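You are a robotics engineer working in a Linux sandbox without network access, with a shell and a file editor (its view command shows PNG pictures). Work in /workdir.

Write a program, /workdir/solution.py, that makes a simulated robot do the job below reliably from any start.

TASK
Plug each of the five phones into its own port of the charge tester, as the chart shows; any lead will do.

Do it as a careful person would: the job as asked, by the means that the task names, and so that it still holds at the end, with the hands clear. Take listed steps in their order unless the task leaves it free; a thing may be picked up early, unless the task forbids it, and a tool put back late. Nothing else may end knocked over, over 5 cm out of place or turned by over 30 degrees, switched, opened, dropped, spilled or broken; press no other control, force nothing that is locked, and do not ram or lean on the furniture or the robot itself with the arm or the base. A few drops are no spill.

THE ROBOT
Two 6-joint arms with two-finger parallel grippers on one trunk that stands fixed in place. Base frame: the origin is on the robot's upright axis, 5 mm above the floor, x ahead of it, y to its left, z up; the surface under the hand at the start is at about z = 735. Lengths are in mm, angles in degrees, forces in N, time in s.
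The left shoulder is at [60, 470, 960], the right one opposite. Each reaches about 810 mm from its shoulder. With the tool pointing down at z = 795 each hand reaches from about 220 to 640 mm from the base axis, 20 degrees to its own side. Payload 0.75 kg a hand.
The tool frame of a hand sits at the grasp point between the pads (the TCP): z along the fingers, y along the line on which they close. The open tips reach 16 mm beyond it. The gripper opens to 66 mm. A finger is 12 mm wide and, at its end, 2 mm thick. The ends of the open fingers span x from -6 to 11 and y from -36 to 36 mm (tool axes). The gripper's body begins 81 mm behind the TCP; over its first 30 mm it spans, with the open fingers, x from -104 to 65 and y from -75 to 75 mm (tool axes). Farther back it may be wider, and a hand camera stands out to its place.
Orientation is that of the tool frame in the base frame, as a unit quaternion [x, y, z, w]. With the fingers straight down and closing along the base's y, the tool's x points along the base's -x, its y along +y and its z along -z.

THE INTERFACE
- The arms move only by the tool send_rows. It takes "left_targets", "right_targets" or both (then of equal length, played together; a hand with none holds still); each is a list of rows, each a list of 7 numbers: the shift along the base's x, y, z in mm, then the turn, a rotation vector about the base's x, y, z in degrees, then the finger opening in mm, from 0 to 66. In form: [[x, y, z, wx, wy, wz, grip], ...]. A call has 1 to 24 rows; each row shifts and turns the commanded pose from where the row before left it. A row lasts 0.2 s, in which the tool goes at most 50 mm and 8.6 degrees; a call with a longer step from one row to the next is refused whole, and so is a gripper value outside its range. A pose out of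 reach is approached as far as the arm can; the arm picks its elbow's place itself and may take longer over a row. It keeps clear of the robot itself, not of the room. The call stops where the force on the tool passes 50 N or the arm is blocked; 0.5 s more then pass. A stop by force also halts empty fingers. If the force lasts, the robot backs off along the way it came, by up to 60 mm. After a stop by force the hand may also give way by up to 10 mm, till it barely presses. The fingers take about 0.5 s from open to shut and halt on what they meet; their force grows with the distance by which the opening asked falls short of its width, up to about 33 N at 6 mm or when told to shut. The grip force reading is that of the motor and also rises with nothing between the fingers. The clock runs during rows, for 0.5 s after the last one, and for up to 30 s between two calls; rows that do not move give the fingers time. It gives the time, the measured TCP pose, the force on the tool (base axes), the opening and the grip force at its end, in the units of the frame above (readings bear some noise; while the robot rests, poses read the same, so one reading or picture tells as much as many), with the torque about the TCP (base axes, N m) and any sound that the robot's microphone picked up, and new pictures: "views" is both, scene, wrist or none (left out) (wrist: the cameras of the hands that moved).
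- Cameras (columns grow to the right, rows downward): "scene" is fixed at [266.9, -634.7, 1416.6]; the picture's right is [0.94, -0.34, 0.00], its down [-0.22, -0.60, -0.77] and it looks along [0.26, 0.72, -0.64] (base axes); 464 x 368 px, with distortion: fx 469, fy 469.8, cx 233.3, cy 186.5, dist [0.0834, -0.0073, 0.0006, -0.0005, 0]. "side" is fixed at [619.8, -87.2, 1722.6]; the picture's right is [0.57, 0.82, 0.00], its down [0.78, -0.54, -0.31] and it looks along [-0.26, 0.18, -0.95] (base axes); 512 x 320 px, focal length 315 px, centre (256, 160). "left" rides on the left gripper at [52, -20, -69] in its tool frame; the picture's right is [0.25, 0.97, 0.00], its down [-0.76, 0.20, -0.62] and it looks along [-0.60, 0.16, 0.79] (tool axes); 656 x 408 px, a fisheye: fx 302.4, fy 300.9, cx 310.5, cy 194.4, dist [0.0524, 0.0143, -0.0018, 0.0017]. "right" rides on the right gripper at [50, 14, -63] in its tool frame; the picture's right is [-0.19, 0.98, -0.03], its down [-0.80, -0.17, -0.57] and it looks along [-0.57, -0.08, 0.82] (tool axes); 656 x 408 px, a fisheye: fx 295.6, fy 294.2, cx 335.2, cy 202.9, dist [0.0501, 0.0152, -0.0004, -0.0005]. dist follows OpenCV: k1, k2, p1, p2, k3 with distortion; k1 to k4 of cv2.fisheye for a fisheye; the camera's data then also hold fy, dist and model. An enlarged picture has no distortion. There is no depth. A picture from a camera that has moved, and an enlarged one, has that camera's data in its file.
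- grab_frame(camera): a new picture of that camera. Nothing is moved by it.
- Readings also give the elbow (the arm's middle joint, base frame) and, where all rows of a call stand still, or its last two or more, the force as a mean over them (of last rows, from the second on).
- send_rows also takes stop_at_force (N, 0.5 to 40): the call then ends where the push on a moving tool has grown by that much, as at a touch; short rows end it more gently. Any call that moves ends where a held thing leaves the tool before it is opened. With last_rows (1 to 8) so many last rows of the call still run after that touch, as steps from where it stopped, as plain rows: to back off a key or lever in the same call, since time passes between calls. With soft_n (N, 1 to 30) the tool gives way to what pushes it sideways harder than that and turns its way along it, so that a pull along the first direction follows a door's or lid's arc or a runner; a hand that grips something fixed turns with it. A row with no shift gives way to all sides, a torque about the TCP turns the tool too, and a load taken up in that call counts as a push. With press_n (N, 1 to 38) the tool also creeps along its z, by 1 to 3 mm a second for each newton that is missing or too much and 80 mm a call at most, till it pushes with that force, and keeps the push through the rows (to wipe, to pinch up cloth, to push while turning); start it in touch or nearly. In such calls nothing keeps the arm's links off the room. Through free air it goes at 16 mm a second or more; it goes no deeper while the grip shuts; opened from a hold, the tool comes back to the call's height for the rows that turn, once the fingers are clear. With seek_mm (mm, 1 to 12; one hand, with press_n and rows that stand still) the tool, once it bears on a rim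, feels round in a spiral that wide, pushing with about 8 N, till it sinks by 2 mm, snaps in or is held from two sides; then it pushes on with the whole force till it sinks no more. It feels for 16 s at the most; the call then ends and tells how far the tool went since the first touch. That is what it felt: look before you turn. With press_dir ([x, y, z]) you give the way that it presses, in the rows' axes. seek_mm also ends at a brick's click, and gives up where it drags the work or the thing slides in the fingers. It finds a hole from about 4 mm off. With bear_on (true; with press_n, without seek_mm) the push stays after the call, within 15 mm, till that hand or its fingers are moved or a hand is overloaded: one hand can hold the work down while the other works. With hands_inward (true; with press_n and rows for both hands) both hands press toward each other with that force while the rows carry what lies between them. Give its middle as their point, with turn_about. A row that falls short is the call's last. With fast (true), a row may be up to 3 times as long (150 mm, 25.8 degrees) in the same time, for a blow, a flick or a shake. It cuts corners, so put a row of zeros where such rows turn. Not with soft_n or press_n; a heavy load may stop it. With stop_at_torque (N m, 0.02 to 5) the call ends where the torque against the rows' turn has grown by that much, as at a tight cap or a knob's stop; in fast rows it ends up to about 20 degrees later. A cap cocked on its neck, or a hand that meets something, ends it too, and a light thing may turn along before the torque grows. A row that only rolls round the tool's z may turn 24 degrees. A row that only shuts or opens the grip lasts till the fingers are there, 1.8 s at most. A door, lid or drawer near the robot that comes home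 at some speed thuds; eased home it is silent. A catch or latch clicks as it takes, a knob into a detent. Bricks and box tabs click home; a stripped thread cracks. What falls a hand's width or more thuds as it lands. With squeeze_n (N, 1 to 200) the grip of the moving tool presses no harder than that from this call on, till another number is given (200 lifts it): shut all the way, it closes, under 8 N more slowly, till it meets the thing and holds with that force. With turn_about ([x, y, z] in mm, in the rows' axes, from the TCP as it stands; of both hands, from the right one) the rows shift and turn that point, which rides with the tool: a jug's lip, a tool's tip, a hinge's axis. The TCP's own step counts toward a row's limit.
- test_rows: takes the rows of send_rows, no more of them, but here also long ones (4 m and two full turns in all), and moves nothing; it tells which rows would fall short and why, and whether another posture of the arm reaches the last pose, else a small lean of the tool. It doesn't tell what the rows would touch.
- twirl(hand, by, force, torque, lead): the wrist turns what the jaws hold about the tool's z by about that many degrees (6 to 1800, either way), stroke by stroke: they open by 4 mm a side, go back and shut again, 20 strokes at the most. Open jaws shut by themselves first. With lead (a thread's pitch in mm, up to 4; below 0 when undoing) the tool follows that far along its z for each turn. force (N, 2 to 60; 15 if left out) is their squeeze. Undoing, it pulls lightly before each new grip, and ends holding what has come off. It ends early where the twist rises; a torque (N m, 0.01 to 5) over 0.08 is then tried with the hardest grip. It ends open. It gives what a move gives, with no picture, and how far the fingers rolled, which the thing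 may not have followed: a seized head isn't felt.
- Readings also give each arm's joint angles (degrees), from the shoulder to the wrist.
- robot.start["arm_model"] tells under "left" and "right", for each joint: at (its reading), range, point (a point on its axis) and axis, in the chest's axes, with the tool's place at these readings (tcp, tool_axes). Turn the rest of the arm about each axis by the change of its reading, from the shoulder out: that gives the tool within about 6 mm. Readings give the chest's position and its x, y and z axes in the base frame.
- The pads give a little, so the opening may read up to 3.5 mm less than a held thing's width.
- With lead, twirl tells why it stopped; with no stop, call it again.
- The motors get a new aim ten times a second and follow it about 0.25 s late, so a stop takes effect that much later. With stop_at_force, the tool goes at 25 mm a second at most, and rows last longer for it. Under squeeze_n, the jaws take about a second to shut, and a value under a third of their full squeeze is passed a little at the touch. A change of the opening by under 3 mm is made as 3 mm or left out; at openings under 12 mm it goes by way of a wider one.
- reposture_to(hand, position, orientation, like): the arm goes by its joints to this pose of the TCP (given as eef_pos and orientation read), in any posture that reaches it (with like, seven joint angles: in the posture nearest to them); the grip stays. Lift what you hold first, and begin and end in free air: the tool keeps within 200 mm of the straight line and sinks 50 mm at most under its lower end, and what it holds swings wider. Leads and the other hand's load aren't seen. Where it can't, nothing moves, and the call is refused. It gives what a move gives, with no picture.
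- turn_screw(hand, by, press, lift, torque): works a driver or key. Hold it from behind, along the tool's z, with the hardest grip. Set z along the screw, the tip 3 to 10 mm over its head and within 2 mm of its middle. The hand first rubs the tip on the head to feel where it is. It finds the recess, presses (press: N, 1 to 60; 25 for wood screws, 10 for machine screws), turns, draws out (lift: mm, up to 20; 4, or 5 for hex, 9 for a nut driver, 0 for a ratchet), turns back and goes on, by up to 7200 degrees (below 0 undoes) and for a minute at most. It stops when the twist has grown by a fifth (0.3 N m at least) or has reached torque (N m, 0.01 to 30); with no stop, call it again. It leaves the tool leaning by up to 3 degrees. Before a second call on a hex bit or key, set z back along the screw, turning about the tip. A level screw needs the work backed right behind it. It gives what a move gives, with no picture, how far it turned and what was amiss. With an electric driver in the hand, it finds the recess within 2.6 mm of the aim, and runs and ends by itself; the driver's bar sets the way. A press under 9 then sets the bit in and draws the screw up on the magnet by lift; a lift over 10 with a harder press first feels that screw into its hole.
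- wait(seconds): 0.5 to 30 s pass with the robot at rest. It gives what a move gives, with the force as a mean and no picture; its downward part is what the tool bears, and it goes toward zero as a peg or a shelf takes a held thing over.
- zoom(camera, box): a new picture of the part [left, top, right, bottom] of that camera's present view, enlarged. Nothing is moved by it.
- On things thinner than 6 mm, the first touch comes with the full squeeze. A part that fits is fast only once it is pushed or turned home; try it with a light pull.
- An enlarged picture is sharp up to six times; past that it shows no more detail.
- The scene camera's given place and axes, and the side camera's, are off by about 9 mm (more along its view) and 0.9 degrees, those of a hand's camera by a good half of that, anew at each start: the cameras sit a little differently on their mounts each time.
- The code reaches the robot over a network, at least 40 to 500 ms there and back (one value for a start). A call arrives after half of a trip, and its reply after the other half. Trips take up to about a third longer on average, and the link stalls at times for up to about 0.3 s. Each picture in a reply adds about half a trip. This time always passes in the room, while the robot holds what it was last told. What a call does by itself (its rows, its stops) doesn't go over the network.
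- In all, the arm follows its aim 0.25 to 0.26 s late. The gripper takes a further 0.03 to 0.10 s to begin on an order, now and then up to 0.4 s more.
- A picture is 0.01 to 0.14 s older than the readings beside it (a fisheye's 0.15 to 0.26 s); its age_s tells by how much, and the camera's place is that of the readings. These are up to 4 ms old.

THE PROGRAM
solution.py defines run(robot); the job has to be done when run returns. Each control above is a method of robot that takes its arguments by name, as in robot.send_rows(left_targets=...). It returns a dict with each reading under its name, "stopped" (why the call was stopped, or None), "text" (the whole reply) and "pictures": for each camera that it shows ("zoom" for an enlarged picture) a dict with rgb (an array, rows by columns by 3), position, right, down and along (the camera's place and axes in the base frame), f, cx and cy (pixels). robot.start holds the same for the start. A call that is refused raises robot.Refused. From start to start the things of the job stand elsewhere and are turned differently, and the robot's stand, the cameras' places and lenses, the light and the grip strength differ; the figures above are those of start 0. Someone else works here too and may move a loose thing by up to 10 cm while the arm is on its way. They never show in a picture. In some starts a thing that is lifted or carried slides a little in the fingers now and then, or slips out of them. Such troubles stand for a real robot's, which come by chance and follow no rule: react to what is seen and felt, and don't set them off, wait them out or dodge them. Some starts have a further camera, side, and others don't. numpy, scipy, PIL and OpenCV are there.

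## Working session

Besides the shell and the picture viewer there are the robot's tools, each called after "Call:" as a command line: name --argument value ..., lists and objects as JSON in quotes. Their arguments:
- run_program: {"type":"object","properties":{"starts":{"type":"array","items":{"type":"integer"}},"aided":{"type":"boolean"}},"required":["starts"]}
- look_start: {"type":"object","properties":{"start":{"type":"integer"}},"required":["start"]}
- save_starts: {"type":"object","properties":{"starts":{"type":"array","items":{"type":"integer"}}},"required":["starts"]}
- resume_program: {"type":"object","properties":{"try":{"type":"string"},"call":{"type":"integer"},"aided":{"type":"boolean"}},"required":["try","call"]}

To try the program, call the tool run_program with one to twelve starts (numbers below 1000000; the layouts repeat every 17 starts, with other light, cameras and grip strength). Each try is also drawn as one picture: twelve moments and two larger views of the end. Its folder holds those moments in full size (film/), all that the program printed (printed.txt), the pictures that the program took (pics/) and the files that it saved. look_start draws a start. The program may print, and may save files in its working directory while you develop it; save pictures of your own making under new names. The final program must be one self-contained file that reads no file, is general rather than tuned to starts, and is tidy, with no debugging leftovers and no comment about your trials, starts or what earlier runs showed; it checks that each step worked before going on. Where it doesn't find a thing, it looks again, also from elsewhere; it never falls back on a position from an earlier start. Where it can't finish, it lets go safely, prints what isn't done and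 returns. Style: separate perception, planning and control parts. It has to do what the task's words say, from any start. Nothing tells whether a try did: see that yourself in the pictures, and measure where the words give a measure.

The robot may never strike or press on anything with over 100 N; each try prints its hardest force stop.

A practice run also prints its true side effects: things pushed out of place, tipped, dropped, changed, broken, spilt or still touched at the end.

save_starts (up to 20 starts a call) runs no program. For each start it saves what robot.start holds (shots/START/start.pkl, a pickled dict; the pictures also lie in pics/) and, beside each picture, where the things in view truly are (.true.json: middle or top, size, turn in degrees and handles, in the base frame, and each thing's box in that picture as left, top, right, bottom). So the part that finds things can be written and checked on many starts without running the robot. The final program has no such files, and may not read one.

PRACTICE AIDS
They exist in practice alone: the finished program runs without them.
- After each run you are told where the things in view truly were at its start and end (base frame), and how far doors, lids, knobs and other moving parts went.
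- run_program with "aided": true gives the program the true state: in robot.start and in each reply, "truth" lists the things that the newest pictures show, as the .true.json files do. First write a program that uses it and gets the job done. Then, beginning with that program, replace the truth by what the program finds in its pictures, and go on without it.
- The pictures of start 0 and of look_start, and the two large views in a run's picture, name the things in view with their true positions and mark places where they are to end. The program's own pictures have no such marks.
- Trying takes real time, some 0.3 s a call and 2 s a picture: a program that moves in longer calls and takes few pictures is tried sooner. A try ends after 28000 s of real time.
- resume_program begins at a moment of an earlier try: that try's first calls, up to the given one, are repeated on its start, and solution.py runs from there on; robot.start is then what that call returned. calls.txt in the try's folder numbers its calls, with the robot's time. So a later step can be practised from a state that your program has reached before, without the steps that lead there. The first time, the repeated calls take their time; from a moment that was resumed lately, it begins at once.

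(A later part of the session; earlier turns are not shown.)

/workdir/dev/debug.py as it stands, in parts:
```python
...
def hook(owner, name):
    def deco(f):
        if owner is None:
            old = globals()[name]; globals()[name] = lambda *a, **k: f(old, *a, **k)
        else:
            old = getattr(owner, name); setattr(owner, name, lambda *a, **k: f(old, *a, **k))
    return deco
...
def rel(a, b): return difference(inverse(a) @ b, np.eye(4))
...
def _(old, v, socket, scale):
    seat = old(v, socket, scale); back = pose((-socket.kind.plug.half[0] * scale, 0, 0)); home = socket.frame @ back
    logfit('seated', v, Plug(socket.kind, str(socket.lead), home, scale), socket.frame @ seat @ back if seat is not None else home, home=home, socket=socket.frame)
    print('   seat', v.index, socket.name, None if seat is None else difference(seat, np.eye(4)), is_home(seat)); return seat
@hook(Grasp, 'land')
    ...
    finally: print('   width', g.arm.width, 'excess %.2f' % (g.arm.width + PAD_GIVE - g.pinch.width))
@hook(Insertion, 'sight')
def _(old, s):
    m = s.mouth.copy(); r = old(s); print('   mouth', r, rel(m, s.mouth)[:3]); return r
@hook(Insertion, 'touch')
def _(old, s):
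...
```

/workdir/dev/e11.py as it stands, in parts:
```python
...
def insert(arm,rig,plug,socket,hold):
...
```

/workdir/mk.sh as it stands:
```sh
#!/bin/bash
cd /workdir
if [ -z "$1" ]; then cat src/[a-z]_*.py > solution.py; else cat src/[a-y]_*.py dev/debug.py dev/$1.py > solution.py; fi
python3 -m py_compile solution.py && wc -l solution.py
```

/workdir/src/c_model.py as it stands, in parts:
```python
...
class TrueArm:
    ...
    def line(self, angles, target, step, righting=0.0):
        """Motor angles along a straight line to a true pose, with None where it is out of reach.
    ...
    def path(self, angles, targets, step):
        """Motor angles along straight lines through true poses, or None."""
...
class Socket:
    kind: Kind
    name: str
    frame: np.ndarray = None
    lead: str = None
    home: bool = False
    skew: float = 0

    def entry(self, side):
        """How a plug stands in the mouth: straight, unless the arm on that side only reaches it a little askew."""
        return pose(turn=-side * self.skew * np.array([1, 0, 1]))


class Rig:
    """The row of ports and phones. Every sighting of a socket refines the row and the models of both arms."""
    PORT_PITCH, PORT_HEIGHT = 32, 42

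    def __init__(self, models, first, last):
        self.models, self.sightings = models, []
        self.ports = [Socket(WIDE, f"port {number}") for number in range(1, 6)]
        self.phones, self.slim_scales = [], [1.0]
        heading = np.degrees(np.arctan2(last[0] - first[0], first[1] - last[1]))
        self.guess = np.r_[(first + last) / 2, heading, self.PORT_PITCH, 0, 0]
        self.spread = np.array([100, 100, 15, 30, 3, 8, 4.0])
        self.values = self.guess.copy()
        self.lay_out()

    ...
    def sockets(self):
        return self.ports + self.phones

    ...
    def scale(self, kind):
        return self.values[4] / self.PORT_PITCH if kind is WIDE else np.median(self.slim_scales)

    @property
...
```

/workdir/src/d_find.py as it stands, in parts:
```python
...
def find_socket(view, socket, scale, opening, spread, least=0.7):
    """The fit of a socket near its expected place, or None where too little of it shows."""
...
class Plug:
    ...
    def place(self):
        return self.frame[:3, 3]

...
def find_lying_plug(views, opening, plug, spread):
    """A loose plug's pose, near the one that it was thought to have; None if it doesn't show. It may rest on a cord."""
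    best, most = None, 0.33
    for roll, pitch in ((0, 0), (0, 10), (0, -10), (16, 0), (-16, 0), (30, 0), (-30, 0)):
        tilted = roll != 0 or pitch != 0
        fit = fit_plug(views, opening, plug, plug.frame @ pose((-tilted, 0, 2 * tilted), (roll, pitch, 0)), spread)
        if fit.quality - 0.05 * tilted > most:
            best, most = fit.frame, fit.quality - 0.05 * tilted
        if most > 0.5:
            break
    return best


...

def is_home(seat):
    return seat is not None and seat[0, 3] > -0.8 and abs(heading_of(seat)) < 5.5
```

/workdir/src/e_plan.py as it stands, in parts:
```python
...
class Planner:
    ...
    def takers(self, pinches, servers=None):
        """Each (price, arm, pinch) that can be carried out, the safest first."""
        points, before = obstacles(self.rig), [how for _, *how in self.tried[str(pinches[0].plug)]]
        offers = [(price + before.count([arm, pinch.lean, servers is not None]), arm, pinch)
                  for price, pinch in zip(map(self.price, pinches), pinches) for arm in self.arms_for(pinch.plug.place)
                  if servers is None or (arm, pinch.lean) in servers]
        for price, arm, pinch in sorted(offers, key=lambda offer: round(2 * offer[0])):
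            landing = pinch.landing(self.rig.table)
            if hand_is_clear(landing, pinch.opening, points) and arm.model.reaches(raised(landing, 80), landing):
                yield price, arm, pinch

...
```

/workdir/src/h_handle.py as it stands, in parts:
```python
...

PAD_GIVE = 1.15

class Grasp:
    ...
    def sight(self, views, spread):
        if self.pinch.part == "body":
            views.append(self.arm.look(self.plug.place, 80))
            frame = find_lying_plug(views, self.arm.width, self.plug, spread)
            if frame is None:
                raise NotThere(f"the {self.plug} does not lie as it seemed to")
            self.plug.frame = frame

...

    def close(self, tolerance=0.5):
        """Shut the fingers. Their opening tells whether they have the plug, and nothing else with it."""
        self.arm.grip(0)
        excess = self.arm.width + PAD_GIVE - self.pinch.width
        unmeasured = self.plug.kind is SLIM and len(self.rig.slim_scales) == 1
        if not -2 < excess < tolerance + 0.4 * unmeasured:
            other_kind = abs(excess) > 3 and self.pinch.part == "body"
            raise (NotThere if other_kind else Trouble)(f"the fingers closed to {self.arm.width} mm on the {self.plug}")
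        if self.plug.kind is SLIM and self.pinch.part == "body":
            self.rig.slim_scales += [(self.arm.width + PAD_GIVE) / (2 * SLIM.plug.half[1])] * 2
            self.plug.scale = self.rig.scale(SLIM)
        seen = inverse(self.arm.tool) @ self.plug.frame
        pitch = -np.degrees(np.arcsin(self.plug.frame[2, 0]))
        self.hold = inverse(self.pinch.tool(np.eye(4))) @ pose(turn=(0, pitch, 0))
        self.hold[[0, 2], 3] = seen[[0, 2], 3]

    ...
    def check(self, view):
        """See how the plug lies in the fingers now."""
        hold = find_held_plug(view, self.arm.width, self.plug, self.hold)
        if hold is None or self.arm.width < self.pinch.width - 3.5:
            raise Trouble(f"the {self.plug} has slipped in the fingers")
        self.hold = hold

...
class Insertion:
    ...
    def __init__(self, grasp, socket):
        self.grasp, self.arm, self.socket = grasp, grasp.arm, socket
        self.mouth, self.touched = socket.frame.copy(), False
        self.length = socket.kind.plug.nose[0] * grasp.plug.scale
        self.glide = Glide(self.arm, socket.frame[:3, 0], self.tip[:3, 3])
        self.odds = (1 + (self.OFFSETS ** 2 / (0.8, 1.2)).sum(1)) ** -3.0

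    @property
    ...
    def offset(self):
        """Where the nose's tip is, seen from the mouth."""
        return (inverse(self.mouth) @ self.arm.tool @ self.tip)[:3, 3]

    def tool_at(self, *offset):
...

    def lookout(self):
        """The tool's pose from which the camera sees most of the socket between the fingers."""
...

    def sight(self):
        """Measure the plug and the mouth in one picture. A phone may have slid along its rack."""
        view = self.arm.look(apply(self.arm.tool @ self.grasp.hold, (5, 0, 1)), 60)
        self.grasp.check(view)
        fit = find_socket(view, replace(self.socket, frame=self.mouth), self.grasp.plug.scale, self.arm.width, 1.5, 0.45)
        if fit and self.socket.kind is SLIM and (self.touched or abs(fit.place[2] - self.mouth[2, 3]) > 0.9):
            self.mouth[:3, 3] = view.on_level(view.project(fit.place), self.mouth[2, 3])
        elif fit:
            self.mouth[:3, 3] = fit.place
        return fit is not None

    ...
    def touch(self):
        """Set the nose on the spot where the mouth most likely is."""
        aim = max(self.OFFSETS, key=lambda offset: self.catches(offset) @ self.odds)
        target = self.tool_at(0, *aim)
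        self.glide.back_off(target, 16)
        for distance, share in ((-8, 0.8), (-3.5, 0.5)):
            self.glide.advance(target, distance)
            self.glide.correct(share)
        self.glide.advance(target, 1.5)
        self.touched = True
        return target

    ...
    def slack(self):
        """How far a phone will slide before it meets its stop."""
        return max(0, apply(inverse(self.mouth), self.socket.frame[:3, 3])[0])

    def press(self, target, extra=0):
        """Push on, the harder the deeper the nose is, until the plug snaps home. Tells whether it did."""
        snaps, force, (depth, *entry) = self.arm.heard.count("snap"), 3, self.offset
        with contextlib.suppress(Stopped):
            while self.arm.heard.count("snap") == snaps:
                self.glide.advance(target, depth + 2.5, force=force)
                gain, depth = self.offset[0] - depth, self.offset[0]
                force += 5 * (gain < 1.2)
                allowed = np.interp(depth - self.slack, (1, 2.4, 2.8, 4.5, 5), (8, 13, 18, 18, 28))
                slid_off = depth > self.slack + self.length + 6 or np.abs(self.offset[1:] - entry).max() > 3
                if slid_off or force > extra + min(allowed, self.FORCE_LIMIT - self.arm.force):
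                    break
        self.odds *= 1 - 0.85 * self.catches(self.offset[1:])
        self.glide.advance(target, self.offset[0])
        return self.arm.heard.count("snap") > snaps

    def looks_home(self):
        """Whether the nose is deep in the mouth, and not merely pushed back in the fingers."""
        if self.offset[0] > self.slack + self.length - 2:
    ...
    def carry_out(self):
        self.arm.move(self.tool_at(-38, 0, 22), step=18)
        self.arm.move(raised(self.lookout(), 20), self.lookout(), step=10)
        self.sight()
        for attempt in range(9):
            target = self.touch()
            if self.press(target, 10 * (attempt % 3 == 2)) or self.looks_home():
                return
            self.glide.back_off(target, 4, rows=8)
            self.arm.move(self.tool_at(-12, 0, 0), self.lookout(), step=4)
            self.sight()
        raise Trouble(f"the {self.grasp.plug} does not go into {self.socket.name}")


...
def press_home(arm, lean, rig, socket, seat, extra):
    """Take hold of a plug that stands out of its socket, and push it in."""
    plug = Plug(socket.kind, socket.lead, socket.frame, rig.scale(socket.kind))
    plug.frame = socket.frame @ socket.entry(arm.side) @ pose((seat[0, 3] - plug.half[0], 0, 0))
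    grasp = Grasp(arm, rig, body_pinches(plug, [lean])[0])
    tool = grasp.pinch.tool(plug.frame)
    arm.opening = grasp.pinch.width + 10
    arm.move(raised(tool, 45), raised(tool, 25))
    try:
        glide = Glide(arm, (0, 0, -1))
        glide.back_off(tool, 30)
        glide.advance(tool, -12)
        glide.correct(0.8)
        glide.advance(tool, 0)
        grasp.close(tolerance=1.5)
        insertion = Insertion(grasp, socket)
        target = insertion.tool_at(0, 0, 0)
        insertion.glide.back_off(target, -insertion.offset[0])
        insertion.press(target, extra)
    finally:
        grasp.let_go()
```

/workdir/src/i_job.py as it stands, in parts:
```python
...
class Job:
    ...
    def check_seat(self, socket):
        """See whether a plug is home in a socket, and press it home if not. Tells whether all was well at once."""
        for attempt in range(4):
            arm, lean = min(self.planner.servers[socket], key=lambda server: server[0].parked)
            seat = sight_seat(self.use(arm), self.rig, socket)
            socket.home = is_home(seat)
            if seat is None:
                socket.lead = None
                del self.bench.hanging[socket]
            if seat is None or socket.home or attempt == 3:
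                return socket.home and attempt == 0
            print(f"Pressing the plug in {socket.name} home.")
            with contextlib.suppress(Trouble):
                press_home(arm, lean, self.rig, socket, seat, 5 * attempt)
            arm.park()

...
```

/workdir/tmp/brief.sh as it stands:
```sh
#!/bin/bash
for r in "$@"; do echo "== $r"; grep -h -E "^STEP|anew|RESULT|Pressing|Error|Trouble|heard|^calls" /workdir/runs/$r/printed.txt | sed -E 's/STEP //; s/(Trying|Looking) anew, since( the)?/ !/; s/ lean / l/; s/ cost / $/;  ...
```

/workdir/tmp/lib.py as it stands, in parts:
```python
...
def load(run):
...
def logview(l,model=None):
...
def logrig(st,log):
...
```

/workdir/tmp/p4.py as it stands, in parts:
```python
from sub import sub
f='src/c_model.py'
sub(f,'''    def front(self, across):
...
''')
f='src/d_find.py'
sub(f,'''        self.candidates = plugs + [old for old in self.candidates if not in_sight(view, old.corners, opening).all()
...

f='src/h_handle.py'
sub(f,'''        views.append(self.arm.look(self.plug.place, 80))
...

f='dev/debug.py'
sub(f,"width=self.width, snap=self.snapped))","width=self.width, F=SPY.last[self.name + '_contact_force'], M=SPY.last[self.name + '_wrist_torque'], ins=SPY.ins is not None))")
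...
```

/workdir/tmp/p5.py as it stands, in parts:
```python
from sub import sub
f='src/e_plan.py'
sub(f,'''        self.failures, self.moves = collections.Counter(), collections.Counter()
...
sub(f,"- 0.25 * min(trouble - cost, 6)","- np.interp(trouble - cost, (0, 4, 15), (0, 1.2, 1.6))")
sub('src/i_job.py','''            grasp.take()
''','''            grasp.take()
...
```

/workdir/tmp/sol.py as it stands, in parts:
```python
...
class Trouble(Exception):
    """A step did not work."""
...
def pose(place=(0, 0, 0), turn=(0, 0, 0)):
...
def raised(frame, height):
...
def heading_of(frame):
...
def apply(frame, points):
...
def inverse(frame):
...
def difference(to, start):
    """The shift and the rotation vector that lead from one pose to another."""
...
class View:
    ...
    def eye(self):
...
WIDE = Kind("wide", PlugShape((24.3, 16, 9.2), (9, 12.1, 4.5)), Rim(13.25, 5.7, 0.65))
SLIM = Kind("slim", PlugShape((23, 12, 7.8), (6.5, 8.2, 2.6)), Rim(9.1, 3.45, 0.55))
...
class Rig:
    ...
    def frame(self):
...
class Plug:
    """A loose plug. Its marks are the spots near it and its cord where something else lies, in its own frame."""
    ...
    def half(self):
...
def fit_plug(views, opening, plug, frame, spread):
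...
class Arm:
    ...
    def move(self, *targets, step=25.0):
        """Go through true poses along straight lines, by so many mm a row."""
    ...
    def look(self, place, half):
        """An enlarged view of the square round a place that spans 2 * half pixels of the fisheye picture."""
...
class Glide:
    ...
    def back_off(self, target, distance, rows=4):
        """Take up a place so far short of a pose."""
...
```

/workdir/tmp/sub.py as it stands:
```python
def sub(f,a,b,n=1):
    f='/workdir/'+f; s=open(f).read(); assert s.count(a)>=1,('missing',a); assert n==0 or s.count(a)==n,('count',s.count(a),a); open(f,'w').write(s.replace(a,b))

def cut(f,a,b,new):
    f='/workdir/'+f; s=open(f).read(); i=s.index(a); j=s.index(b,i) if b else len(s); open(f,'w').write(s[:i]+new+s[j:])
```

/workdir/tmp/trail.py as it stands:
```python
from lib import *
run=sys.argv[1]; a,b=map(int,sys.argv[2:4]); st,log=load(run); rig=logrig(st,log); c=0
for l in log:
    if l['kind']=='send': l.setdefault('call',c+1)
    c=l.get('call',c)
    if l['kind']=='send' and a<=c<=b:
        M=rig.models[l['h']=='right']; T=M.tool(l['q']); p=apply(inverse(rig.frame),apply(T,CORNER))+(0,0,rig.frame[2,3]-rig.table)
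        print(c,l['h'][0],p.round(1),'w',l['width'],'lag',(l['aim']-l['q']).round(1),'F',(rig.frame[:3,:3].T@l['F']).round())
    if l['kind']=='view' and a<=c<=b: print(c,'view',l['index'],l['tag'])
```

```bash
cd /workdir/tmp && python3 trail.py 019_start75 150 162 | cut -c1-170; python3 trail.py 019_start70 450 462 | cut -c1-170; python3 - <<'E'
from lib import *
for run,c in(('019_start75',156),('019_start70',458)):
    st,log=load(run); print([l['q'] for l in log if l['kind']=='send' and l['call']==c])
import glob
for d in sorted(glob.glob('/workdir/runs/019_*')):
    st,log=load(d.split('/')[-1]); F=sorted([(int(np.linalg.norm(l['F'])),l['call']) for l in log if l['kind']=='send'])[::-1][:4]; print(d[-2:],F)
E
grep -A22 "^STEP 1 " ../runs/019_start75/printed.txt | cut -c1-200 | head -14
```

```text
150 r [ -63.7 -100.1   59.3] w 10.8 lag [ 0.  -2.5 -0.6 -0.4 -0.2  0.3] F [ 1.  1. -4.]
151 r [ -53.7 -137.3   61.8] w 10.8 lag [ 0.1 -2.1 -0.5 -0.   0.1 -0.3] F [ 6. 10. -3.]
152 r [ -32.4 -135.7   33.7] w 10.8 lag [ 0.1 -0.3 -0.5 -0.5 -0.1  0.3] F [-2. -2.  3.]
153 view 49 sight
154 r [ -33.4 -136.9   40.5] w 10.8 lag [ 0.2 -2.5  0.4 -0.7 -0.8  0.6] F [ 8. 10. -4.]
155 r [ -28.4 -135.5   37.7] w 10.8 lag [-0.2 -0.4 -0.8 -0.  -0.  -0.2] F [-6. -8.  1.]
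156 r [ -22.2 -136.1   38. ] w 10.8 lag [-0.2 -0.7 -0.3 -0.2 -0.4  0.2] F [-6. -7.  1.]
157 r [ -17.4 -138.7   37.9] w 10.8 lag [ 0.  -0.2 -1.4 -0.2  0.2  0. ] F [-7. -8.  1.]
158 r [ -14.7 -137.5   37.6] w 10.8 lag [-1.2 -0.6 -1.  -0.5 -0.3 -0.2] F [-12.  -9.   1.]
159 r [ -13.7 -136.5   36.9] w 10.8 lag [-1.4 -0.5 -1.2 -0.4 -0.3 -0.5] F [-13. -11.   2.]
160 r [ -11.7 -135.6   37.2] w 10.8 lag [-3.2 -0.7 -1.3 -1.1 -0.6 -0.4] F [-9. -1.  1.]
161 r [ -11.6 -135.6   36.8] w 10.8 lag [-0.2 -0.7 -0.7 -0.1  0.3 -0.3] F [4. 6. 4.]
162 view 50 looks_home
450 view 99 sight
451 l [-38.5  31.5  39.2] w 15.4 lag [-0.1 -2.  -0.4  0.1  0.  -0.2] F [ 9. -8. -3.]
452 l [-31.1  32.3  38.6] w 15.4 lag [-0.1 -0.2 -1.2  0.1  0.4 -0.4] F [-7.  6.  1.]
453 l [-26.2  30.7  38.7] w 15.4 lag [-0.3 -0.5 -0.5  0.1 -0.1 -0.4] F [-7.  6.  1.]
454 l [-21.2  33.1  37.9] w 15.4 lag [-0.2 -0.6 -0.6  0.1 -0.3 -0.3] F [-7.  6. -0.]
455 l [-19.1  32.7  37.9] w 15.4 lag [-1.2 -0.3 -1.5 -0.4 -0.1  0.1] F [-9.  6.  1.]
456 l [-18.8  32.7  37.5] w 15.4 lag [-1.3 -0.1 -1.9 -0.4  0.  -0.2] F [-12.  10.   3.]
457 l [-14.6  33.   37.4] w 15.4 lag [-2.7 -0.6 -1.6 -0.8 -0.9 -0.3] F [-18.  10.   3.]
458 l [-14.6  32.9  37.4] w 15.4 lag [-3.  -0.2 -2.3 -0.9 -1.1 -0.6] F [-30.  18.   4.]
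459 l [-14.   33.2  37.1] w 15.4 lag [-4.7 -0.5 -2.3 -1.3 -2.4 -0.4] F [-28.  11.  16.]
460 l [-15.   32.6  37.7] w 15.4 lag [ 0.  -1.1 -1.   0.2  0.4 -0.2] F [ 2. -2.  5.]
461 l [-14.9  32.5  37.5] w 15.4 lag [-0.1 -0.6 -0.7 -0.1 -0.  -0.4] F [-7.  5.  7.]
462 view 100 looks_home
[array([ 52.48,  55.91,  54.68, -29.31,  52.28,  62.08])]
[array([45.85, 51.9 , 56.77, -6.4 , 60.99, 40.31])]
70 [(34, 459), (34, 458), (23, 409), (22, 381)]
72 [(31, 476), (28, 418), (27, 475), (27, 128)]
74 [(43, 501), (36, 516), (36, 191), (35, 530)]
75 [(19, 149), (19, 128), (18, 115), (17, 159)]
76 [(29, 509), (29, 160), (23, 129), (22, 128)]
78 [(40, 405), (28, 404), (27, 329), (27, 249)]
80 [(36, 169), (36, 155), (31, 154), (28, 168)]
81 [(26, 167), (23, 168), (22, 155), (18, 166)]
84 [(21, 313), (19, 312), (19, 311), (18, 460)]
STEP 1 c139 v47 green slim 0.61 (-47,-101,-3) r body@-3 lean 28 [16. 16.] cost 1.3 -> phone 5
   lying 47 q 0.69/1 [ 0.37  0.38 -0.17 -1.2   1.62  0.14]
   lying 48 q 0.63/1 [ 0.34  0.03 -0.23  0.52 -2.82  0.26]
   landed 0.6 miss [-0.57  0.12] plug z -0.4
   width 10.8 excess 0.00
   held 49 q 0.62/1 [ 2.15 -0.26 -0.91 -0.51  0.9  -0.5 ] ('slim', [499.0, -29.0, 780.0], 2.0, 89)
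   mouth True [ 0.   -0.05 -0.15]
   touch aim [ 0. -0.] (-9.5 0.8 -1.1) (-3.3 0.2 -0.9) (1.5 -2.4 -0.9)
   press False 3N(4.2 -1.3 -1.2) 3N(5.2 -0.2 -1.9) 8N(7.2 0.6 -1.6) (7.3 0.8 -2.0)
   held 50 q 0.57/1 [-0.47 -0.17  0.33  0.02  0.16 -0.44] ('slim', [520.0, -28.0, 783.0], 3.0, 90)
   seat 51 the phone for port 5 [-2.52 -0.49 -0.91  1.06 -0.92  4.16] False
Pressing the plug in the phone for port 5 home.
Traceback (most recent call last):
  File "solution.py", line 2111, in run
```

```bash
cd /workdir && python3 - <<'E'
import sys; sys.path.insert(0,'tmp')
from sub import sub,cut
f='src/c_model.py'
sub(f,"PORT_PITCH, PORT_HEIGHT = 32, 42","PORT_PITCH, PORT_HEIGHT, PHONE_PITCH = 32, 42, 82")
sub(f,"self.phones, self.slim_scales = [], [1.0]","self.phones = []")
sub(f,"""        return self.values[4] / self.PORT_PITCH if kind is WIDE else np.median(self.slim_scales)
""","""        \"\"\"How large the plugs and sockets of a kind are, to judge by the spacing of the sockets.\"\"\"
        if kind is WIDE:
            return self.values[4] / self.PORT_PITCH
        scales = np.diff(np.sort(self.values[8::3])) / self.PHONE_PITCH
        return np.mean([scale for scale in scales if abs(scale - 1) < 0.12] or [1.0])
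""")
sub(f,"    home: bool = False\n","    home: bool = False\n    presses: int = 0\n")
f='src/h_handle.py'
sub(f,"PAD_GIVE = 1.15","PAD_GIVE = 1.05")
sub(f,"def close(self, tolerance=0.5)","def close(self, tolerance=0.6)")
sub(f,"""        unmeasured = self.plug.kind is SLIM and len(self.rig.slim_scales) == 1
        if not -2 < excess < tolerance + 0.4 * unmeasured:""","""        if not -2 < excess < tolerance:""")
sub(f,"""        if self.plug.kind is SLIM and self.pinch.part == "body":
            self.rig.slim_scales += [(self.arm.width + PAD_GIVE) / (2 * SLIM.plug.half[1])] * 2
            self.plug.scale = self.rig.scale(SLIM)
""","")
E
grep -n "slim_scales" src/*.py tmp/*.py | head; cat > tmp/t44.py <<'E'
from lib import *
out=[]
for d in sorted(glob.glob('/workdir/runs/'+sys.argv[1])):
    run=d.split('/')[-1]
    st,log=load(run); rig=logrig(st,log); V=[l for l in log if l['kind']=='view']; first=False; line=[]
    for l in log:
        if l['kind']=='step': first=True
        if l['kind']=='fit' and l['what']=='held' and first:
            first=False; v=logview(V[l['view']]); K=WIDE if l['k']=='wide' else SLIM
            p=Plug(K,l['col'],l['prior'],rig.scale(K))
            r=[]
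            for sp in ([1.5,0.3,1.0,0.8,2.5,0.8,0],[1.2,0.3,0.35,0.8,2.5,0.8,0]):
                f=fit_plug([v],V[l['view']]['width'],p,l['prior'],sp); e=difference(inverse(l['prior'])@f.frame,np.eye(4)); r+=[f.quality,*e[[0,1,2,4]]]
            out.append([K is SLIM,*r]); line.append('%s%s%.2f(%.1f %.1f|%.1f %.1f)'%(V[l['view']]['h'][0],l['k'][0],r[0],r[1],r[3],r[6],r[8]))
    print(run[4:],' '.join(line[:6]))
O=np.array(out)
for k in(0,1):
    m=(O[:,0]==k)&(O[:,1]>.45); print(k,O[m].mean(0)[1:],O[m].std(0)[1:])
print(np.sort(O[:,1])[:20])
E
cd tmp; time python3 t44.py '019_*'
```

```text
tmp/sol.py:555:        self.phones, self.slim_scales = [], [1.0]
tmp/sol.py:575:        return self.values[4] / self.PORT_PITCH if kind is WIDE else np.median(self.slim_scales)
tmp/sol.py:1693:        unmeasured = self.plug.kind is SLIM and len(self.rig.slim_scales) == 1
tmp/sol.py:1698:            self.rig.slim_scales += [(self.arm.width + PAD_GIVE) / (2 * SLIM.plug.half[1])] * 2
start70 rs0.59(-0.4 0.8|-0.2 0.7) ls0.67(0.5 0.2|0.6 0.1) ls0.59(-1.1 0.7|-0.7 0.5) ls0.59(0.9 -0.0|0.8 0.0) rw0.58(1.2 -0.3|1.3 -0.3) rw0.63(0.4 0.3|0.5 0.2)
start72 rs0.53(0.5 -0.6|0.4 -0.6) rs0.52(0.6 -0.6|0.4 -0.5) lw0.66(1.7 -0.4|1.7 -0.3) ls0.50(-0.2 1.1|-0.8 0.3) rs0.53(0.9 1.1|1.3 0.8) rw0.57(0.5 -0.2|0.4 -0.1)
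start74 ls0.51(1.4 -1.0|1.0 -0.7) ls0.55(-0.3 0.4|-0.3 0.3) rs0.59(-0.0 0.5|0.2 0.4) rw0.57(-0.1 0.5|-0.1 0.4) rw0.60(0.8 -0.4|0.8 -0.4) rs0.59(0.4 0.1|0.4 0.1)
start75 rs0.59(0.4 0.8|0.6 0.7) rs0.61(1.2 -0.3|1.0 -0.1)
start76 rs0.60(-0.1 0.3|0.0 0.2) rs0.57(1.5 0.2|1.6 0.1) lw0.61(1.1 -0.4|1.0 -0.4) lw0.63(1.0 -0.5|0.9 -0.5) ls0.61(1.0 -0.9|0.8 -0.8) ls0.59(0.5 0.2|0.5 0.2)
start78 ls0.57(-1.7 1.2|-1.5 1.1) rs0.57(1.4 -0.8|0.9 -0.4) rs0.57(1.8 0.2|1.9 0.2) rs0.59(0.7 -0.3|0.6 -0.3) rw0.59(0.5 0.4|0.5 0.4) ls0.64(-0.3 -0.5|-0.4 -0.5)
start80 rw0.60(0.8 0.0|0.8 0.0) rs0.65(2.1 -0.7|1.8 -0.5) rs0.54(0.5 0.9|0.9 0.6) rw0.58(0.6 0.2|0.6 0.1) ls0.62(-0.8 0.7|-0.6 0.7) rw0.59(-0.3 -0.3|-0.4 -0.2)
start81 rs0.56(-0.2 -0.0|-0.1 -0.0)
start84 rs0.53(0.0 0.6|0.2 0.6) ls0.60(1.0 -0.5|0.9 -0.5) rs0.59(0.3 -0.2|0.2 -0.1) rw0.60(0.3 -0.0|0.3 -0.0) rw0.52(0.1 -0.1|0.1 -0.1) rw0.66(-0.3 0.7|-0.1 0.6)
0 [ 0.6   0.53  0.07 -0.09 -0.45  0.6   0.46  0.03 -0.04 -0.45] [0.05 0.58 0.19 0.46 1.79 0.05 0.58 0.2  0.36 1.78]
1 [ 0.58  0.35 -0.    0.19 -0.14  0.58  0.4   0.    0.13 -0.16] [0.04 0.82 0.16 0.69 1.57 0.04 0.73 0.18 0.47 1.64]
[0.32 0.46 0.5  0.51 0.51 0.52 0.52 0.52 0.52 0.53 0.53 0.53 0.54 0.55 0.55 0.55 0.55 0.56 0.56 0.57]
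real	0m6.776s
user	0m6.800s
sys	0m0.243s
```

```bash
cd /workdir && python3 - <<'E'
import sys; sys.path.insert(0,'tmp')
from sub import sub,cut
f='src/d_find.py'
sub(f,"""    best, most = None, 0.33
    for ahead, pitch in ((0, 0), (0, -9), (0, 9), (4, 0), (-4, 0), (0, -20), (0, 20)):
        guess = view.tool @ hold @ pose((ahead, 0, 0), (0, pitch, 0))
        fit = fit_plug([view], opening, plug, guess, [1.2, 0.3, 0.8, 0.8, 2.5, 0.8, 0])
        merit = fit.quality - 0.004 * np.linalg.norm(difference(fit.frame, view.tool @ hold))
""","""    best, most = None, 0.38
    for ahead, pitch in ((0, 0), (0, -9), (0, 9), (4, 0), (-4, 0), (0, -20), (0, 20)):
        guess = view.tool @ hold @ pose((ahead, 0, 0), (0, pitch, 0))
        fit = fit_plug([view], opening, plug, guess, [1.2, 0.3, 0.8 if ahead or pitch else 0.35, 0.8, 2.5, 0.8, 0])
        merit = fit.quality - 0.015 * np.sqrt(np.linalg.norm(difference(fit.frame, view.tool @ hold)))
""")
sub(f,"""def is_home(seat):
    return seat is not None and seat[0, 3] > -0.8 and abs(heading_of(seat)) < 5.5
""","""def is_home(seat, presses):
    \"\"\"Whether a plug sits deep and straight. The more often it has been pressed home, the less is left to the eye.\"\"\"
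    return seat is not None and seat[0, 3] > -0.8 - 0.5 * min(presses, 3) and abs(heading_of(seat)) < 5.5 + presses
""")
f='src/i_job.py'
sub(f,"socket.home = is_home(seat)","socket.home = is_home(seat, socket.presses)")
sub(f,"                socket.lead = None\n","                socket.lead, socket.presses = None, 0\n")
sub(f,"""                press_home(arm, lean, self.rig, socket, seat, 5 * attempt)
""","""                snapped = press_home(arm, lean, self.rig, socket, seat, 5 * attempt)
                socket.presses = 1 if snapped else socket.presses + 1
""")
f='src/h_handle.py'
sub(f,"        insertion.press(target, extra)\n","        return insertion.press(target, extra)\n")
sub(f,"""        self.mouth, self.touched = socket.frame.copy(), False
""","""        self.mouth, self.stop = socket.frame.copy(), socket.frame[:3, 3]
""")
sub(f,"""        self.odds = (1 + (self.OFFSETS ** 2 / (0.8, 1.2)).sum(1)) ** -3.0
""","""        self.misses = []
""")
cut(f,"    def sight(self):\n","        self.glide.back_off(target, 16)\n",'''    def sight(self, contact=None):
        """Measure the plug and the mouth in one picture, or from above if the hand hides the mouth."""
        self.arm.move(self.lookout(), step=10)
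        view = self.arm.look(apply(self.arm.tool @ self.grasp.hold, (5, 0, 1)), 60)
        self.grasp.check(view)
        if not self.locate(view, 1.5, contact):
            self.arm.move(self.tool_at(-14, -16 * np.sign(self.arm.mount[1, 3]), 42), step=15)
            self.locate(self.arm.look(self.mouth[:3, 3], 60), 2.5, contact)
            self.arm.move(self.tool_at(-15, 0, 0), step=10)

    def locate(self, view, spread, contact):
        """Put the mouth on its line of sight. A phone may have slid along its rack, and where the tool has had
        contact beside the mouth, that tells best how far ahead it is."""
        fit = find_socket(view, replace(self.socket, frame=self.mouth), self.grasp.plug.scale, self.arm.width, spread, 0.45)
        if fit:
            ray = (fit.place - view.eye) / ((fit.place - view.eye) @ self.mouth[:3, 0])
            slid = (self.mouth[2, 3] - fit.place[2]) / ray[2] * (self.socket.kind is SLIM)
            if contact is not None and slid > -0.8:
                felt = (inverse(self.mouth) @ contact @ self.tip)[0, 3]
                slid += 0.8 * np.clip(felt - 0.4 - slid, -4, 3)
                self.stop = fit.place + slid * ray
            self.mouth[:3, 3] = fit.place + slid * ray * (contact is not None or slid < -1.7)
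        return fit is not None

    def catches(self, offset):
        return 1 / (1 + (np.abs(self.OFFSETS - offset).max(1) / self.CATCH) ** 6)

    def touch(self):
        """Set the nose on the spot where the mouth most likely is."""
        odds = (1 + (self.OFFSETS ** 2 / (0.8, 1.4)).sum(1)) ** -3.0
        for miss in self.misses:
            odds *= 1 - 0.85 * self.catches(apply(inverse(self.mouth), miss)[1:])
        target = self.tool_at(0, *max(self.OFFSETS, key=lambda offset: self.catches(offset) @ odds))
''')
sub(f,"""        self.touched = True
""","""        self.misses.append((self.arm.tool @ self.tip)[:3, 3])
""")
sub(f,"apply(inverse(self.mouth), self.socket.frame[:3, 3])[0])","apply(inverse(self.mouth), self.stop)[0])")
sub(f,"""        snaps, force, (depth, *entry) = self.arm.heard.count("snap"), 3, self.offset
""","""        snaps, force, depth = self.arm.heard.count("snap"), 3, self.offset[0]
""")
sub(f,"np.abs(self.offset[1:] - entry).max() > 3","np.abs(self.offset[1:]).max() > 3.5")
sub(f,"""        self.odds *= 1 - 0.85 * self.catches(self.offset[1:])
""","")
cut(f,"        self.arm.move(self.tool_at(-38, 0, 22), step=18)\n","        raise Trouble(f\"the {self.grasp.plug} does not go",'''        self.arm.move(self.tool_at(-38, 0, 22), raised(self.lookout(), 20), step=18)
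        contact = None
        for attempt in range(7):
            self.sight(contact)
            target = self.touch()
            if self.press(target, 10 * (attempt % 3 == 2)) or self.looks_home():
                return
            contact = self.arm.tool
            self.glide.back_off(target, 4, rows=8)
            self.arm.move(self.tool_at(-12, 0, 0), step=4)
''')
f='dev/debug.py'
sub(f,"is_home(seat))","is_home(seat, socket.presses))")
cut(f,"@hook(Insertion, 'sight')","@hook(Insertion, 'touch')","""@hook(Insertion, 'locate')
def _(old, s, v, *a):
    m = s.mouth.copy(); r = old(s, v, *a); print('   mouth', v.index, r, rel(m, s.mouth)[:3]); return r
""")
E
sed -n '/^class Insertion/,/^def sight_seat/p' src/h_handle.py | sed -n '26,62p'; sed -n '/^def hand_pose/,/^def /p' src/*.py; grep -n "^DOWN\|^CORNER" src/*.py; sed -n '/^class Bench/,/^def /p' src/d_find.py;  sed -n '/^class Plug:/,/^def /p' src/d_find.py
```

```text
        """The tool's pose from which the camera sees most of the socket between the fingers."""
        rim = apply(self.mouth, self.socket.kind.rim.lines[0] * 1.5)
        return min((self.tool_at(-15, aside, -self.grasp.pinch.lean / 10) for aside in range(-9, 10)),
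                   key=lambda tool: Fingers(self.arm.width).hide(self.arm.mount[:3, 3], apply(inverse(tool), rim)).sum())

    def sight(self, contact=None):
        """Measure the plug and the mouth in one picture, or from above if the hand hides the mouth."""
        self.arm.move(self.lookout(), step=10)
        view = self.arm.look(apply(self.arm.tool @ self.grasp.hold, (5, 0, 1)), 60)
        self.grasp.check(view)
        if not self.locate(view, 1.5, contact):
            self.arm.move(self.tool_at(-14, -16 * np.sign(self.arm.mount[1, 3]), 42), step=15)
            self.locate(self.arm.look(self.mouth[:3, 3], 60), 2.5, contact)
            self.arm.move(self.tool_at(-15, 0, 0), step=10)

    def locate(self, view, spread, contact):
        """Put the mouth on its line of sight. A phone may have slid along its rack, and where the tool has had
        contact beside the mouth, that tells best how far ahead it is."""
        fit = find_socket(view, replace(self.socket, frame=self.mouth), self.grasp.plug.scale, self.arm.width, spread, 0.45)
        if fit:
            ray = (fit.place - view.eye) / ((fit.place - view.eye) @ self.mouth[:3, 0])
            slid = (self.mouth[2, 3] - fit.place[2]) / ray[2] * (self.socket.kind is SLIM)
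            if contact is not None and slid > -0.8:
                felt = (inverse(self.mouth) @ contact @ self.tip)[0, 3]
                slid += 0.8 * np.clip(felt - 0.4 - slid, -4, 3)
                self.stop = fit.place + slid * ray
            self.mouth[:3, 3] = fit.place + slid * ray * (contact is not None or slid < -1.7)
        return fit is not None

    def catches(self, offset):
        return 1 / (1 + (np.abs(self.OFFSETS - offset).max(1) / self.CATCH) ** 6)

    def touch(self):
        """Set the nose on the spot where the mouth most likely is."""
        odds = (1 + (self.OFFSETS ** 2 / (0.8, 1.4)).sum(1)) ** -3.0
        for miss in self.misses:
            odds *= 1 - 0.85 * self.catches(apply(inverse(self.mouth), miss)[1:])
def hand_pose(place, heading, lean):
    """The pose of a tool whose fingers lean ahead and have their lowest corners to either side of a place."""
    return level(place, heading) @ pose(turn=(0, -lean, 0)) @ DOWN @ pose(-CORNER)


class Solid:
    """A convex body, given by its corners."""

    def __init__(self, corners):
        self.planes = np.unique(ConvexHull(corners).equations.round(6), axis=0)

    def hides(self, eye, points, margins=0):
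        normals, offsets = self.planes[:, :3], self.planes[:, 3] - np.reshape(margins, (-1, 1))
        rate = (points - eye) @ normals.T
        crossing = -(normals @ eye + offsets) / np.where(np.abs(rate) < 1e-9, 1e-9, rate)
        enters = np.where(rate < 0, crossing, 0).max(1)
        leaves = np.where(rate < 0, np.inf, crossing).min(1)
        return enters < np.minimum(leaves, 1)

    def distance(self, points):
        return (points @ self.planes[:, :3].T + self.planes[:, 3]).max(-1)


class Chain:
    """Kinematics of one six-joint arm."""
    JOINTS = [0, 1, 3, 4, 5, 6]

    def __init__(self, model, chest):
        self.zero = np.array(model["at"])[self.JOINTS]
        self.limits = np.array(model["range"])[self.JOINTS]
        self.points = np.array(model["point"])[self.JOINTS] + chest
        self.axes = unit(np.array(model["axis"])[self.JOINTS])
        self.tool = pose(np.array(model["tcp"]) + chest)
        self.tool[:3, :3] = Rotation.from_matrix(np.array(model["tool_axes"]).T).as_matrix()

    def links(self, angles):
        """The tool's pose, and each joint's axis and a point on it."""
        frame, axes, points = np.eye(4), [], []
        for axis, point, change in zip(self.axes, self.points, angles - self.zero):
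            axes.append(frame[:3, :3] @ axis)
            points.append(frame[:3, :3] @ point + frame[:3, 3])
            joint = pose(turn=axis * change)
            joint[:3, 3] = point - joint[:3, :3] @ point
            frame = frame @ joint
        return frame @ self.tool, np.array(axes), np.array(points)

    def forward(self, angles):
        return self.links(angles)[0]

    def jacobian(self, angles, spot=(0, 0, 0)):
        """Shift of a spot in the tool, and turn of the tool, for a degree of each joint."""
        tool, axes, points = self.links(angles)
        return np.vstack([np.radians(np.cross(axes, apply(tool, spot) - points)).T, axes.T])

    def weight(self, angles):
        """The torque (N m) of the arm's own weight on each joint."""
        tool, axes, points = self.links(angles)
        torque = np.zeros(6)
        for mass, place, joints in ((0.75, points[2], 2), (0.45, points[4], 3), (0.85, apply(tool, (8, 0, -90)), 6)):
            torque[:joints] -= 9.81e-3 * mass * np.cross(axes, place - points)[:joints, 2]
        return torque

    def solve(self, target, angles):
        """The joint angles near the given ones that bring the tool to a pose, or None."""
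        angles = np.array(angles, float)
        for _ in range(40):
            error = difference(target, self.forward(angles))
            if np.abs(error).max() < 1e-3:
                return angles
            jacobian = self.jacobian(angles)
            step = np.linalg.solve(jacobian.T @ jacobian + 1e-6 * np.eye(6), jacobian.T @ error)
            angles += step * min(1, 20 / np.abs(step).max())
        return None


# ======================================================================================================================
# Perception: pictures, and fitting the outlines of known shapes to them
# ======================================================================================================================

def sample(image, pixels):
src/a_geometry.py:88:DOWN = pose(turn=(0, 180, 0))
src/a_geometry.py:89:CORNER = np.array([8.0, 0, 16])
class Bench:
    """What is known of the loose plugs and of all else that lies on the table."""

    def __init__(self, rig):
        self.rig, self.candidates, self.mistaken = rig, [], []
        self.marks, self.watched, self.hanging = np.zeros((0, 3)), [], {}

    def trace_hanging(self, view, opening):
        for socket in self.hanging:
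            if in_sight(view, apply(socket.frame, grid((-22, -36), (0,), (0,))), opening).all():
                heights = self.rig.table + sag(CORD_STEP * np.arange(1, 25))
                cord, merit = follow_cord(view, socket.frame @ pose((-31, 0, 0)), heights)
                if merit > 0.5 and view.shows(cord[:11]).all():
                    self.hanging[socket] = cord

    def take_in(self, view, opening, place):
        seated = [view.on_level(view.project(apply(socket.frame, (-13, 0, 0))), self.rig.table + 4) for socket in self.hanging]
        plugs = [plug for plug in find_plugs(view, self.rig, opening, self.candidates)
                 if all(np.linalg.norm(plug.place - spot) > 10 for spot in seated)]
        marks, fringes = find_marks(view, self.rig, opening)
        for plug in plugs:
            plug.merit -= 0.08 * sum(plug.repeats([other]) for other in self.mistaken)
            distances, to_plug = plug.off_cord(marks), inverse(plug.frame)
            near = (distances > 2.6 + fringes) & (distances < 32)
            spots = apply(to_plug, marks[near])
            own = np.any([part.hides(apply(to_plug, view.eye) / plug.scale, spots / plug.scale, fringes[near])
                          for part in plug.kind.plug.parts], 0)
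            others = [apply(to_plug, other.footprint) for other in plugs if not other.overlaps(plug) and other.merit > 0.4]
            plug.marks = np.vstack([spots[~own], *others])
        central = [plug for plug in plugs if np.linalg.norm(plug.place - place) < 100]
        kept = [old for old in self.candidates if np.linalg.norm(old.place - place) > (
            100 if in_sight(view, old.corners, opening).all() else 30)]
        self.candidates = []
        for plug in central + sorted(kept + plugs, key=lambda plug: -plug.merit):
            if not plug.repeats(self.candidates):
                self.candidates.append(plug)
        self.marks = np.vstack([self.marks[~in_sight(view, self.marks, opening)], marks[::4]]
                               + [plug.footprint[::2] for plug in plugs])
        self.trace_hanging(view, opening)
        self.watched.append(place)

    def is_fresh(self, place):
        """Whether a place was looked at from above since anything was last touched."""
        return any(np.linalg.norm((place - other)[:2]) < 50 for other in self.watched)

    def loose_plugs(self):
        """The likeliest candidates for the ends of each lead that are not plugged in."""
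        seated, plugs = [(socket.lead, socket.kind) for socket in self.rig.sockets], []
        for colour in sorted({plug.colour for plug in self.candidates}):
            ends = [plug for plug in self.candidates if plug.colour == colour and (colour, plug.kind) not in seated]
            pairs = [(a, b) for a, b in itertools.combinations(ends, 2) if a.kind is not b.kind and not a.overlaps(b)]
            plugs += max([(), *zip(ends), *pairs], key=lambda some: sum(max(end.merit - 0.25, 0.01) ** 2 for end in some))
        return plugs


def fit_plug(views, opening, plug, frame, spread):
class Plug:
    """A loose plug. Its marks are the spots near it and its cord where something else lies, in its own frame."""
    kind: Kind
    colour: str
    frame: np.ndarray
    scale: float
    merit: float = 0
    cord: np.ndarray = None
    marks: np.ndarray = None

    @property
    def place(self):
        return self.frame[:3, 3]

    @property
    def half(self):
        return self.kind.plug.half * self.scale

    @property
    def corners(self):
        x, y, z = self.half
        return apply(self.frame, grid((-x - 5, 0, x + 5), (-y, y), (z,)))

    @property
    def footprint(self):
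        x, y, _ = self.half
        return apply(self.frame, grid(np.arange(-x, x + 6), np.linspace(-y, y, 14), (0,)))

    @property
    def pivot(self):
        """The place on the cord round which the plug swings when it is moved."""
        return self.cord[np.linalg.norm(self.cord - self.place, axis=1).argmax()]

    def overlaps(self, other):
        return np.linalg.norm(self.place - other.place) < 11

    def repeats(self, others):
        return any(self.kind is other.kind and self.overlaps(other) for other in others)

    def off_cord(self, points):
        spine = np.vstack([self.place, self.cord])[:, :2]
        return KDTree(np.linspace(spine[:-1], spine[1:], 8).reshape(-1, 2)).query(points[:, :2])[0]

    def __str__(self):
        return f"{self.colour} {self.kind.name} plug"


def table_colour(view, place):
```

```bash
cd /workdir && tmp/brief.sh 019_start70 019_start76; python3 tmp/steps.py 019_start76 2 1.1 0 6 10 13
```

```text
== 019_start70
0 v40 purple-s.55 (-73,-227,-58) r b l28 $0.1>ph3
1 v45 blue-s.61 (-41,113,-25) l b l22 $1.4>ph1
2 v50 green-s.64 (-91,-74,-20) l b l28 $3.6>ph4
3 v55 white-w.58 (-48,276,22) l b l22 $3.9>(-50,248,4)
4 v59 white-s.49 (-122,223,32) l b l22 $0.8>ph2
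5 v65 green-w.62 (-73,-35,-18) r b l22 $4.9>(-92,-171,-56)
6 v68 green-w.66 (-97,-177,-71) r b l28 $0.8>p4
7 v73 purple-w.64 (-10,-122,-15) r b l45 $0.7>p3
8 v78 black-s.52 (-79,59,27) r b l34 [ 3. 16.] $4.0>ph5
9 v84 blue-w.63 (-22,170,7) l cord@-43 l12 $-0.4>(-52,169,7)
10 v85 blue-w.69 (-46,152,-11) l body@-7 l28 $2.1>p1
11 v90 black-w.61 (-99,77,33) l b l28 [ 6. 16.] $1.7>p5
12 v95 white-w.61 (-6,244,-15) l cord@-44 l12 $8.7>(-55,237,23)
13 v96 white-w.34 (-33,212,-31) l cord@-44 l0 $5.8>(-82,217,8)
14 v97 white-w.43 (-65,190,-46) l body@0 l10 [ 5. 16.] $9.9>p2
 P port 2 home.
TypeError: _() got an unexpected keyword argument 'tolerance'
calls 471 real 1272 cpu 108 sim 1005
== 019_start76
0 v41 green-s.66 (-52,-76,8) r b l28 $0.7>ph3
1 v46 purple-s.58 (-101,-115,0) r b l28 $0.3>ph5
2 v52 purple-w.70 (-79,-57,6) l b l28 [11. 16.] $0.7>p5
3 v58 green-w.64 (-56,-31,17) l b l28 $0.9>p3
4 v63 blue-s.67 (-56,73,-22) l b l16 $2.1>ph2
5 v69 white-s.47 (-26,212,36) l b l28 $2.6>ph1
6 v74 white-w.56 (-48,252,21) l b l28 $1.9>p1
7 v94 black-w.62 (-93,50,14) l b l28 $2.9>p4
8 v100 blue-w.62 (-66,119,-10) l body@0 l0 [16.  9.] $6.0>(-49,164,-8)
9 v104 white-w.53 (-43,86,-45) l b l22 $2.4>p1
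10 v109 blue-w.73 (-43,153,14) l b l28 $5.2>p2
11 v114 black-s.59 (-48,14,40) l body@-7 l40 [16.  5.] $10.1>ph4
 ! black slim plug does not lie as it seemed to.
12 v119 black-s.43 (-47,14,39) l body@-7 l40 [16.  8.] $12.9>ph4
 ! black slim plug does not lie as it seemed to.
13 v123 black-s.34 (-47,14,39) l cord@-91 l12 [16. 11.] $18.9>(-106,-5,9)
 ! left arm did not get where it was sent.
 ! left arm did not get where it was sent.
15 v125 black-s.44 (-27,10,16) l cord@-75 l0 $8.8>(-90,17,-18)
   [call 526] ['heard: pop']
19 v136 black-w.55 (-98,-29,-56) l cord@-44 l12 $3.4>(-139,10,-34)
20 v137 black-w.63 (-154,10,-68) l b l22 $0.9>p4
21 v144 black-s.53 (-63,58,45) l cord@-43 l25 $6.3>(-84,36,45)
22 v145 black-s.56 (-74,44,63) l body@-7 l28 $1.9>ph4
RESULT empty [] steps 26 sweeps 3
calls 669 real 1787 cpu 182 sim 1407
```

View /workdir/tmp/m.png

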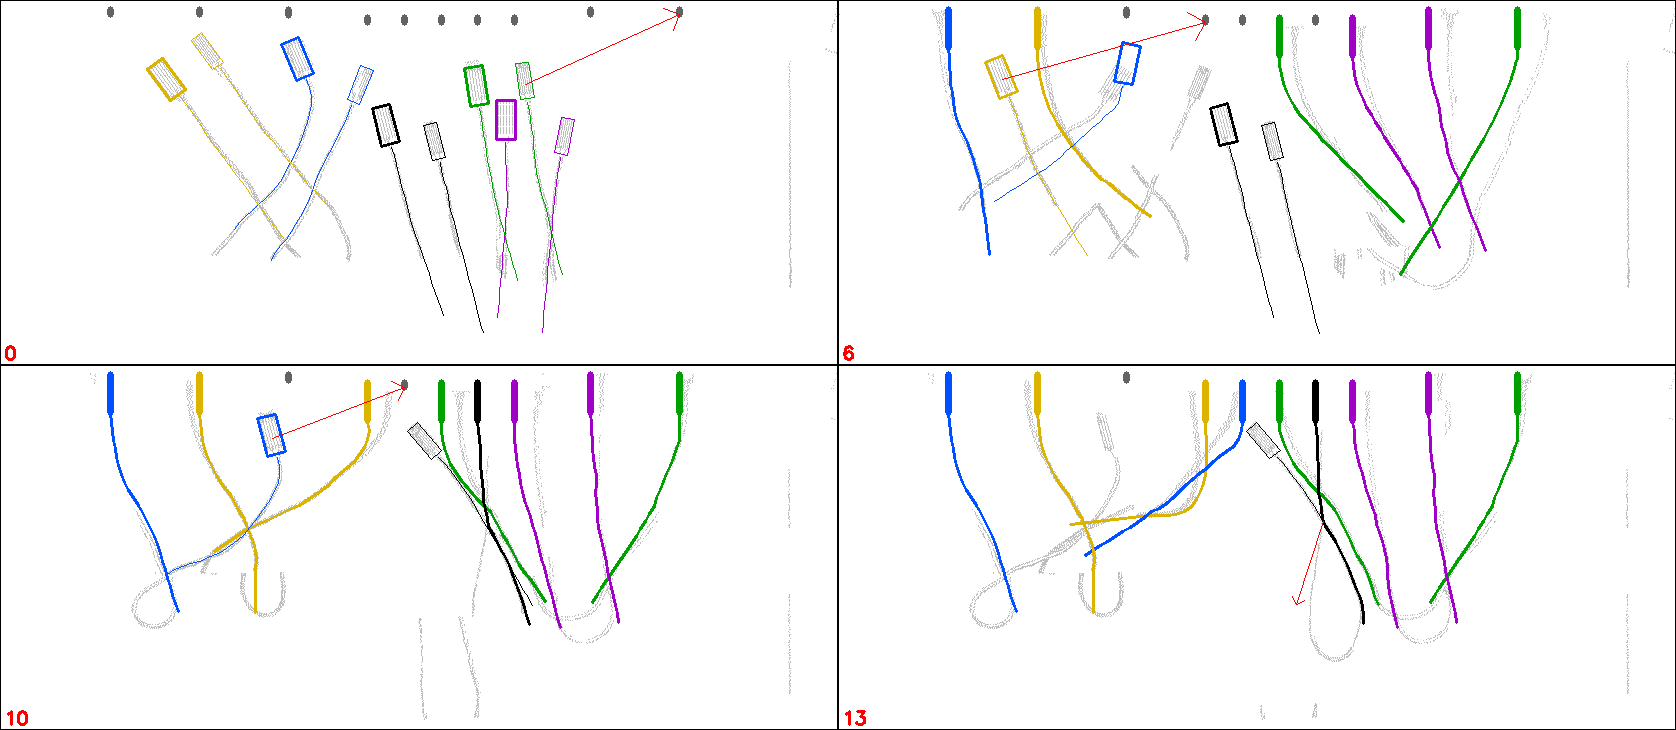

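```bash
cd /workdir && python3 - <<'E'
import sys; sys.path.insert(0,'tmp')
from sub import sub,cut
f='src/e_plan.py'
sub(f,"""        offers = [(price + before.count([arm, pinch.lean, servers is not None]), arm, pinch)
""","""        strained = {arm: lean for arm, lean in sorted(servers or (), key=lambda server: -server[1])}
        offers = [(price + before.count([arm, pinch.lean, bool(servers)]) + (strained.get(arm) == pinch.lean), arm, pinch)
""")
E
./mk.sh e12
```

```text
2142 solution.py
```

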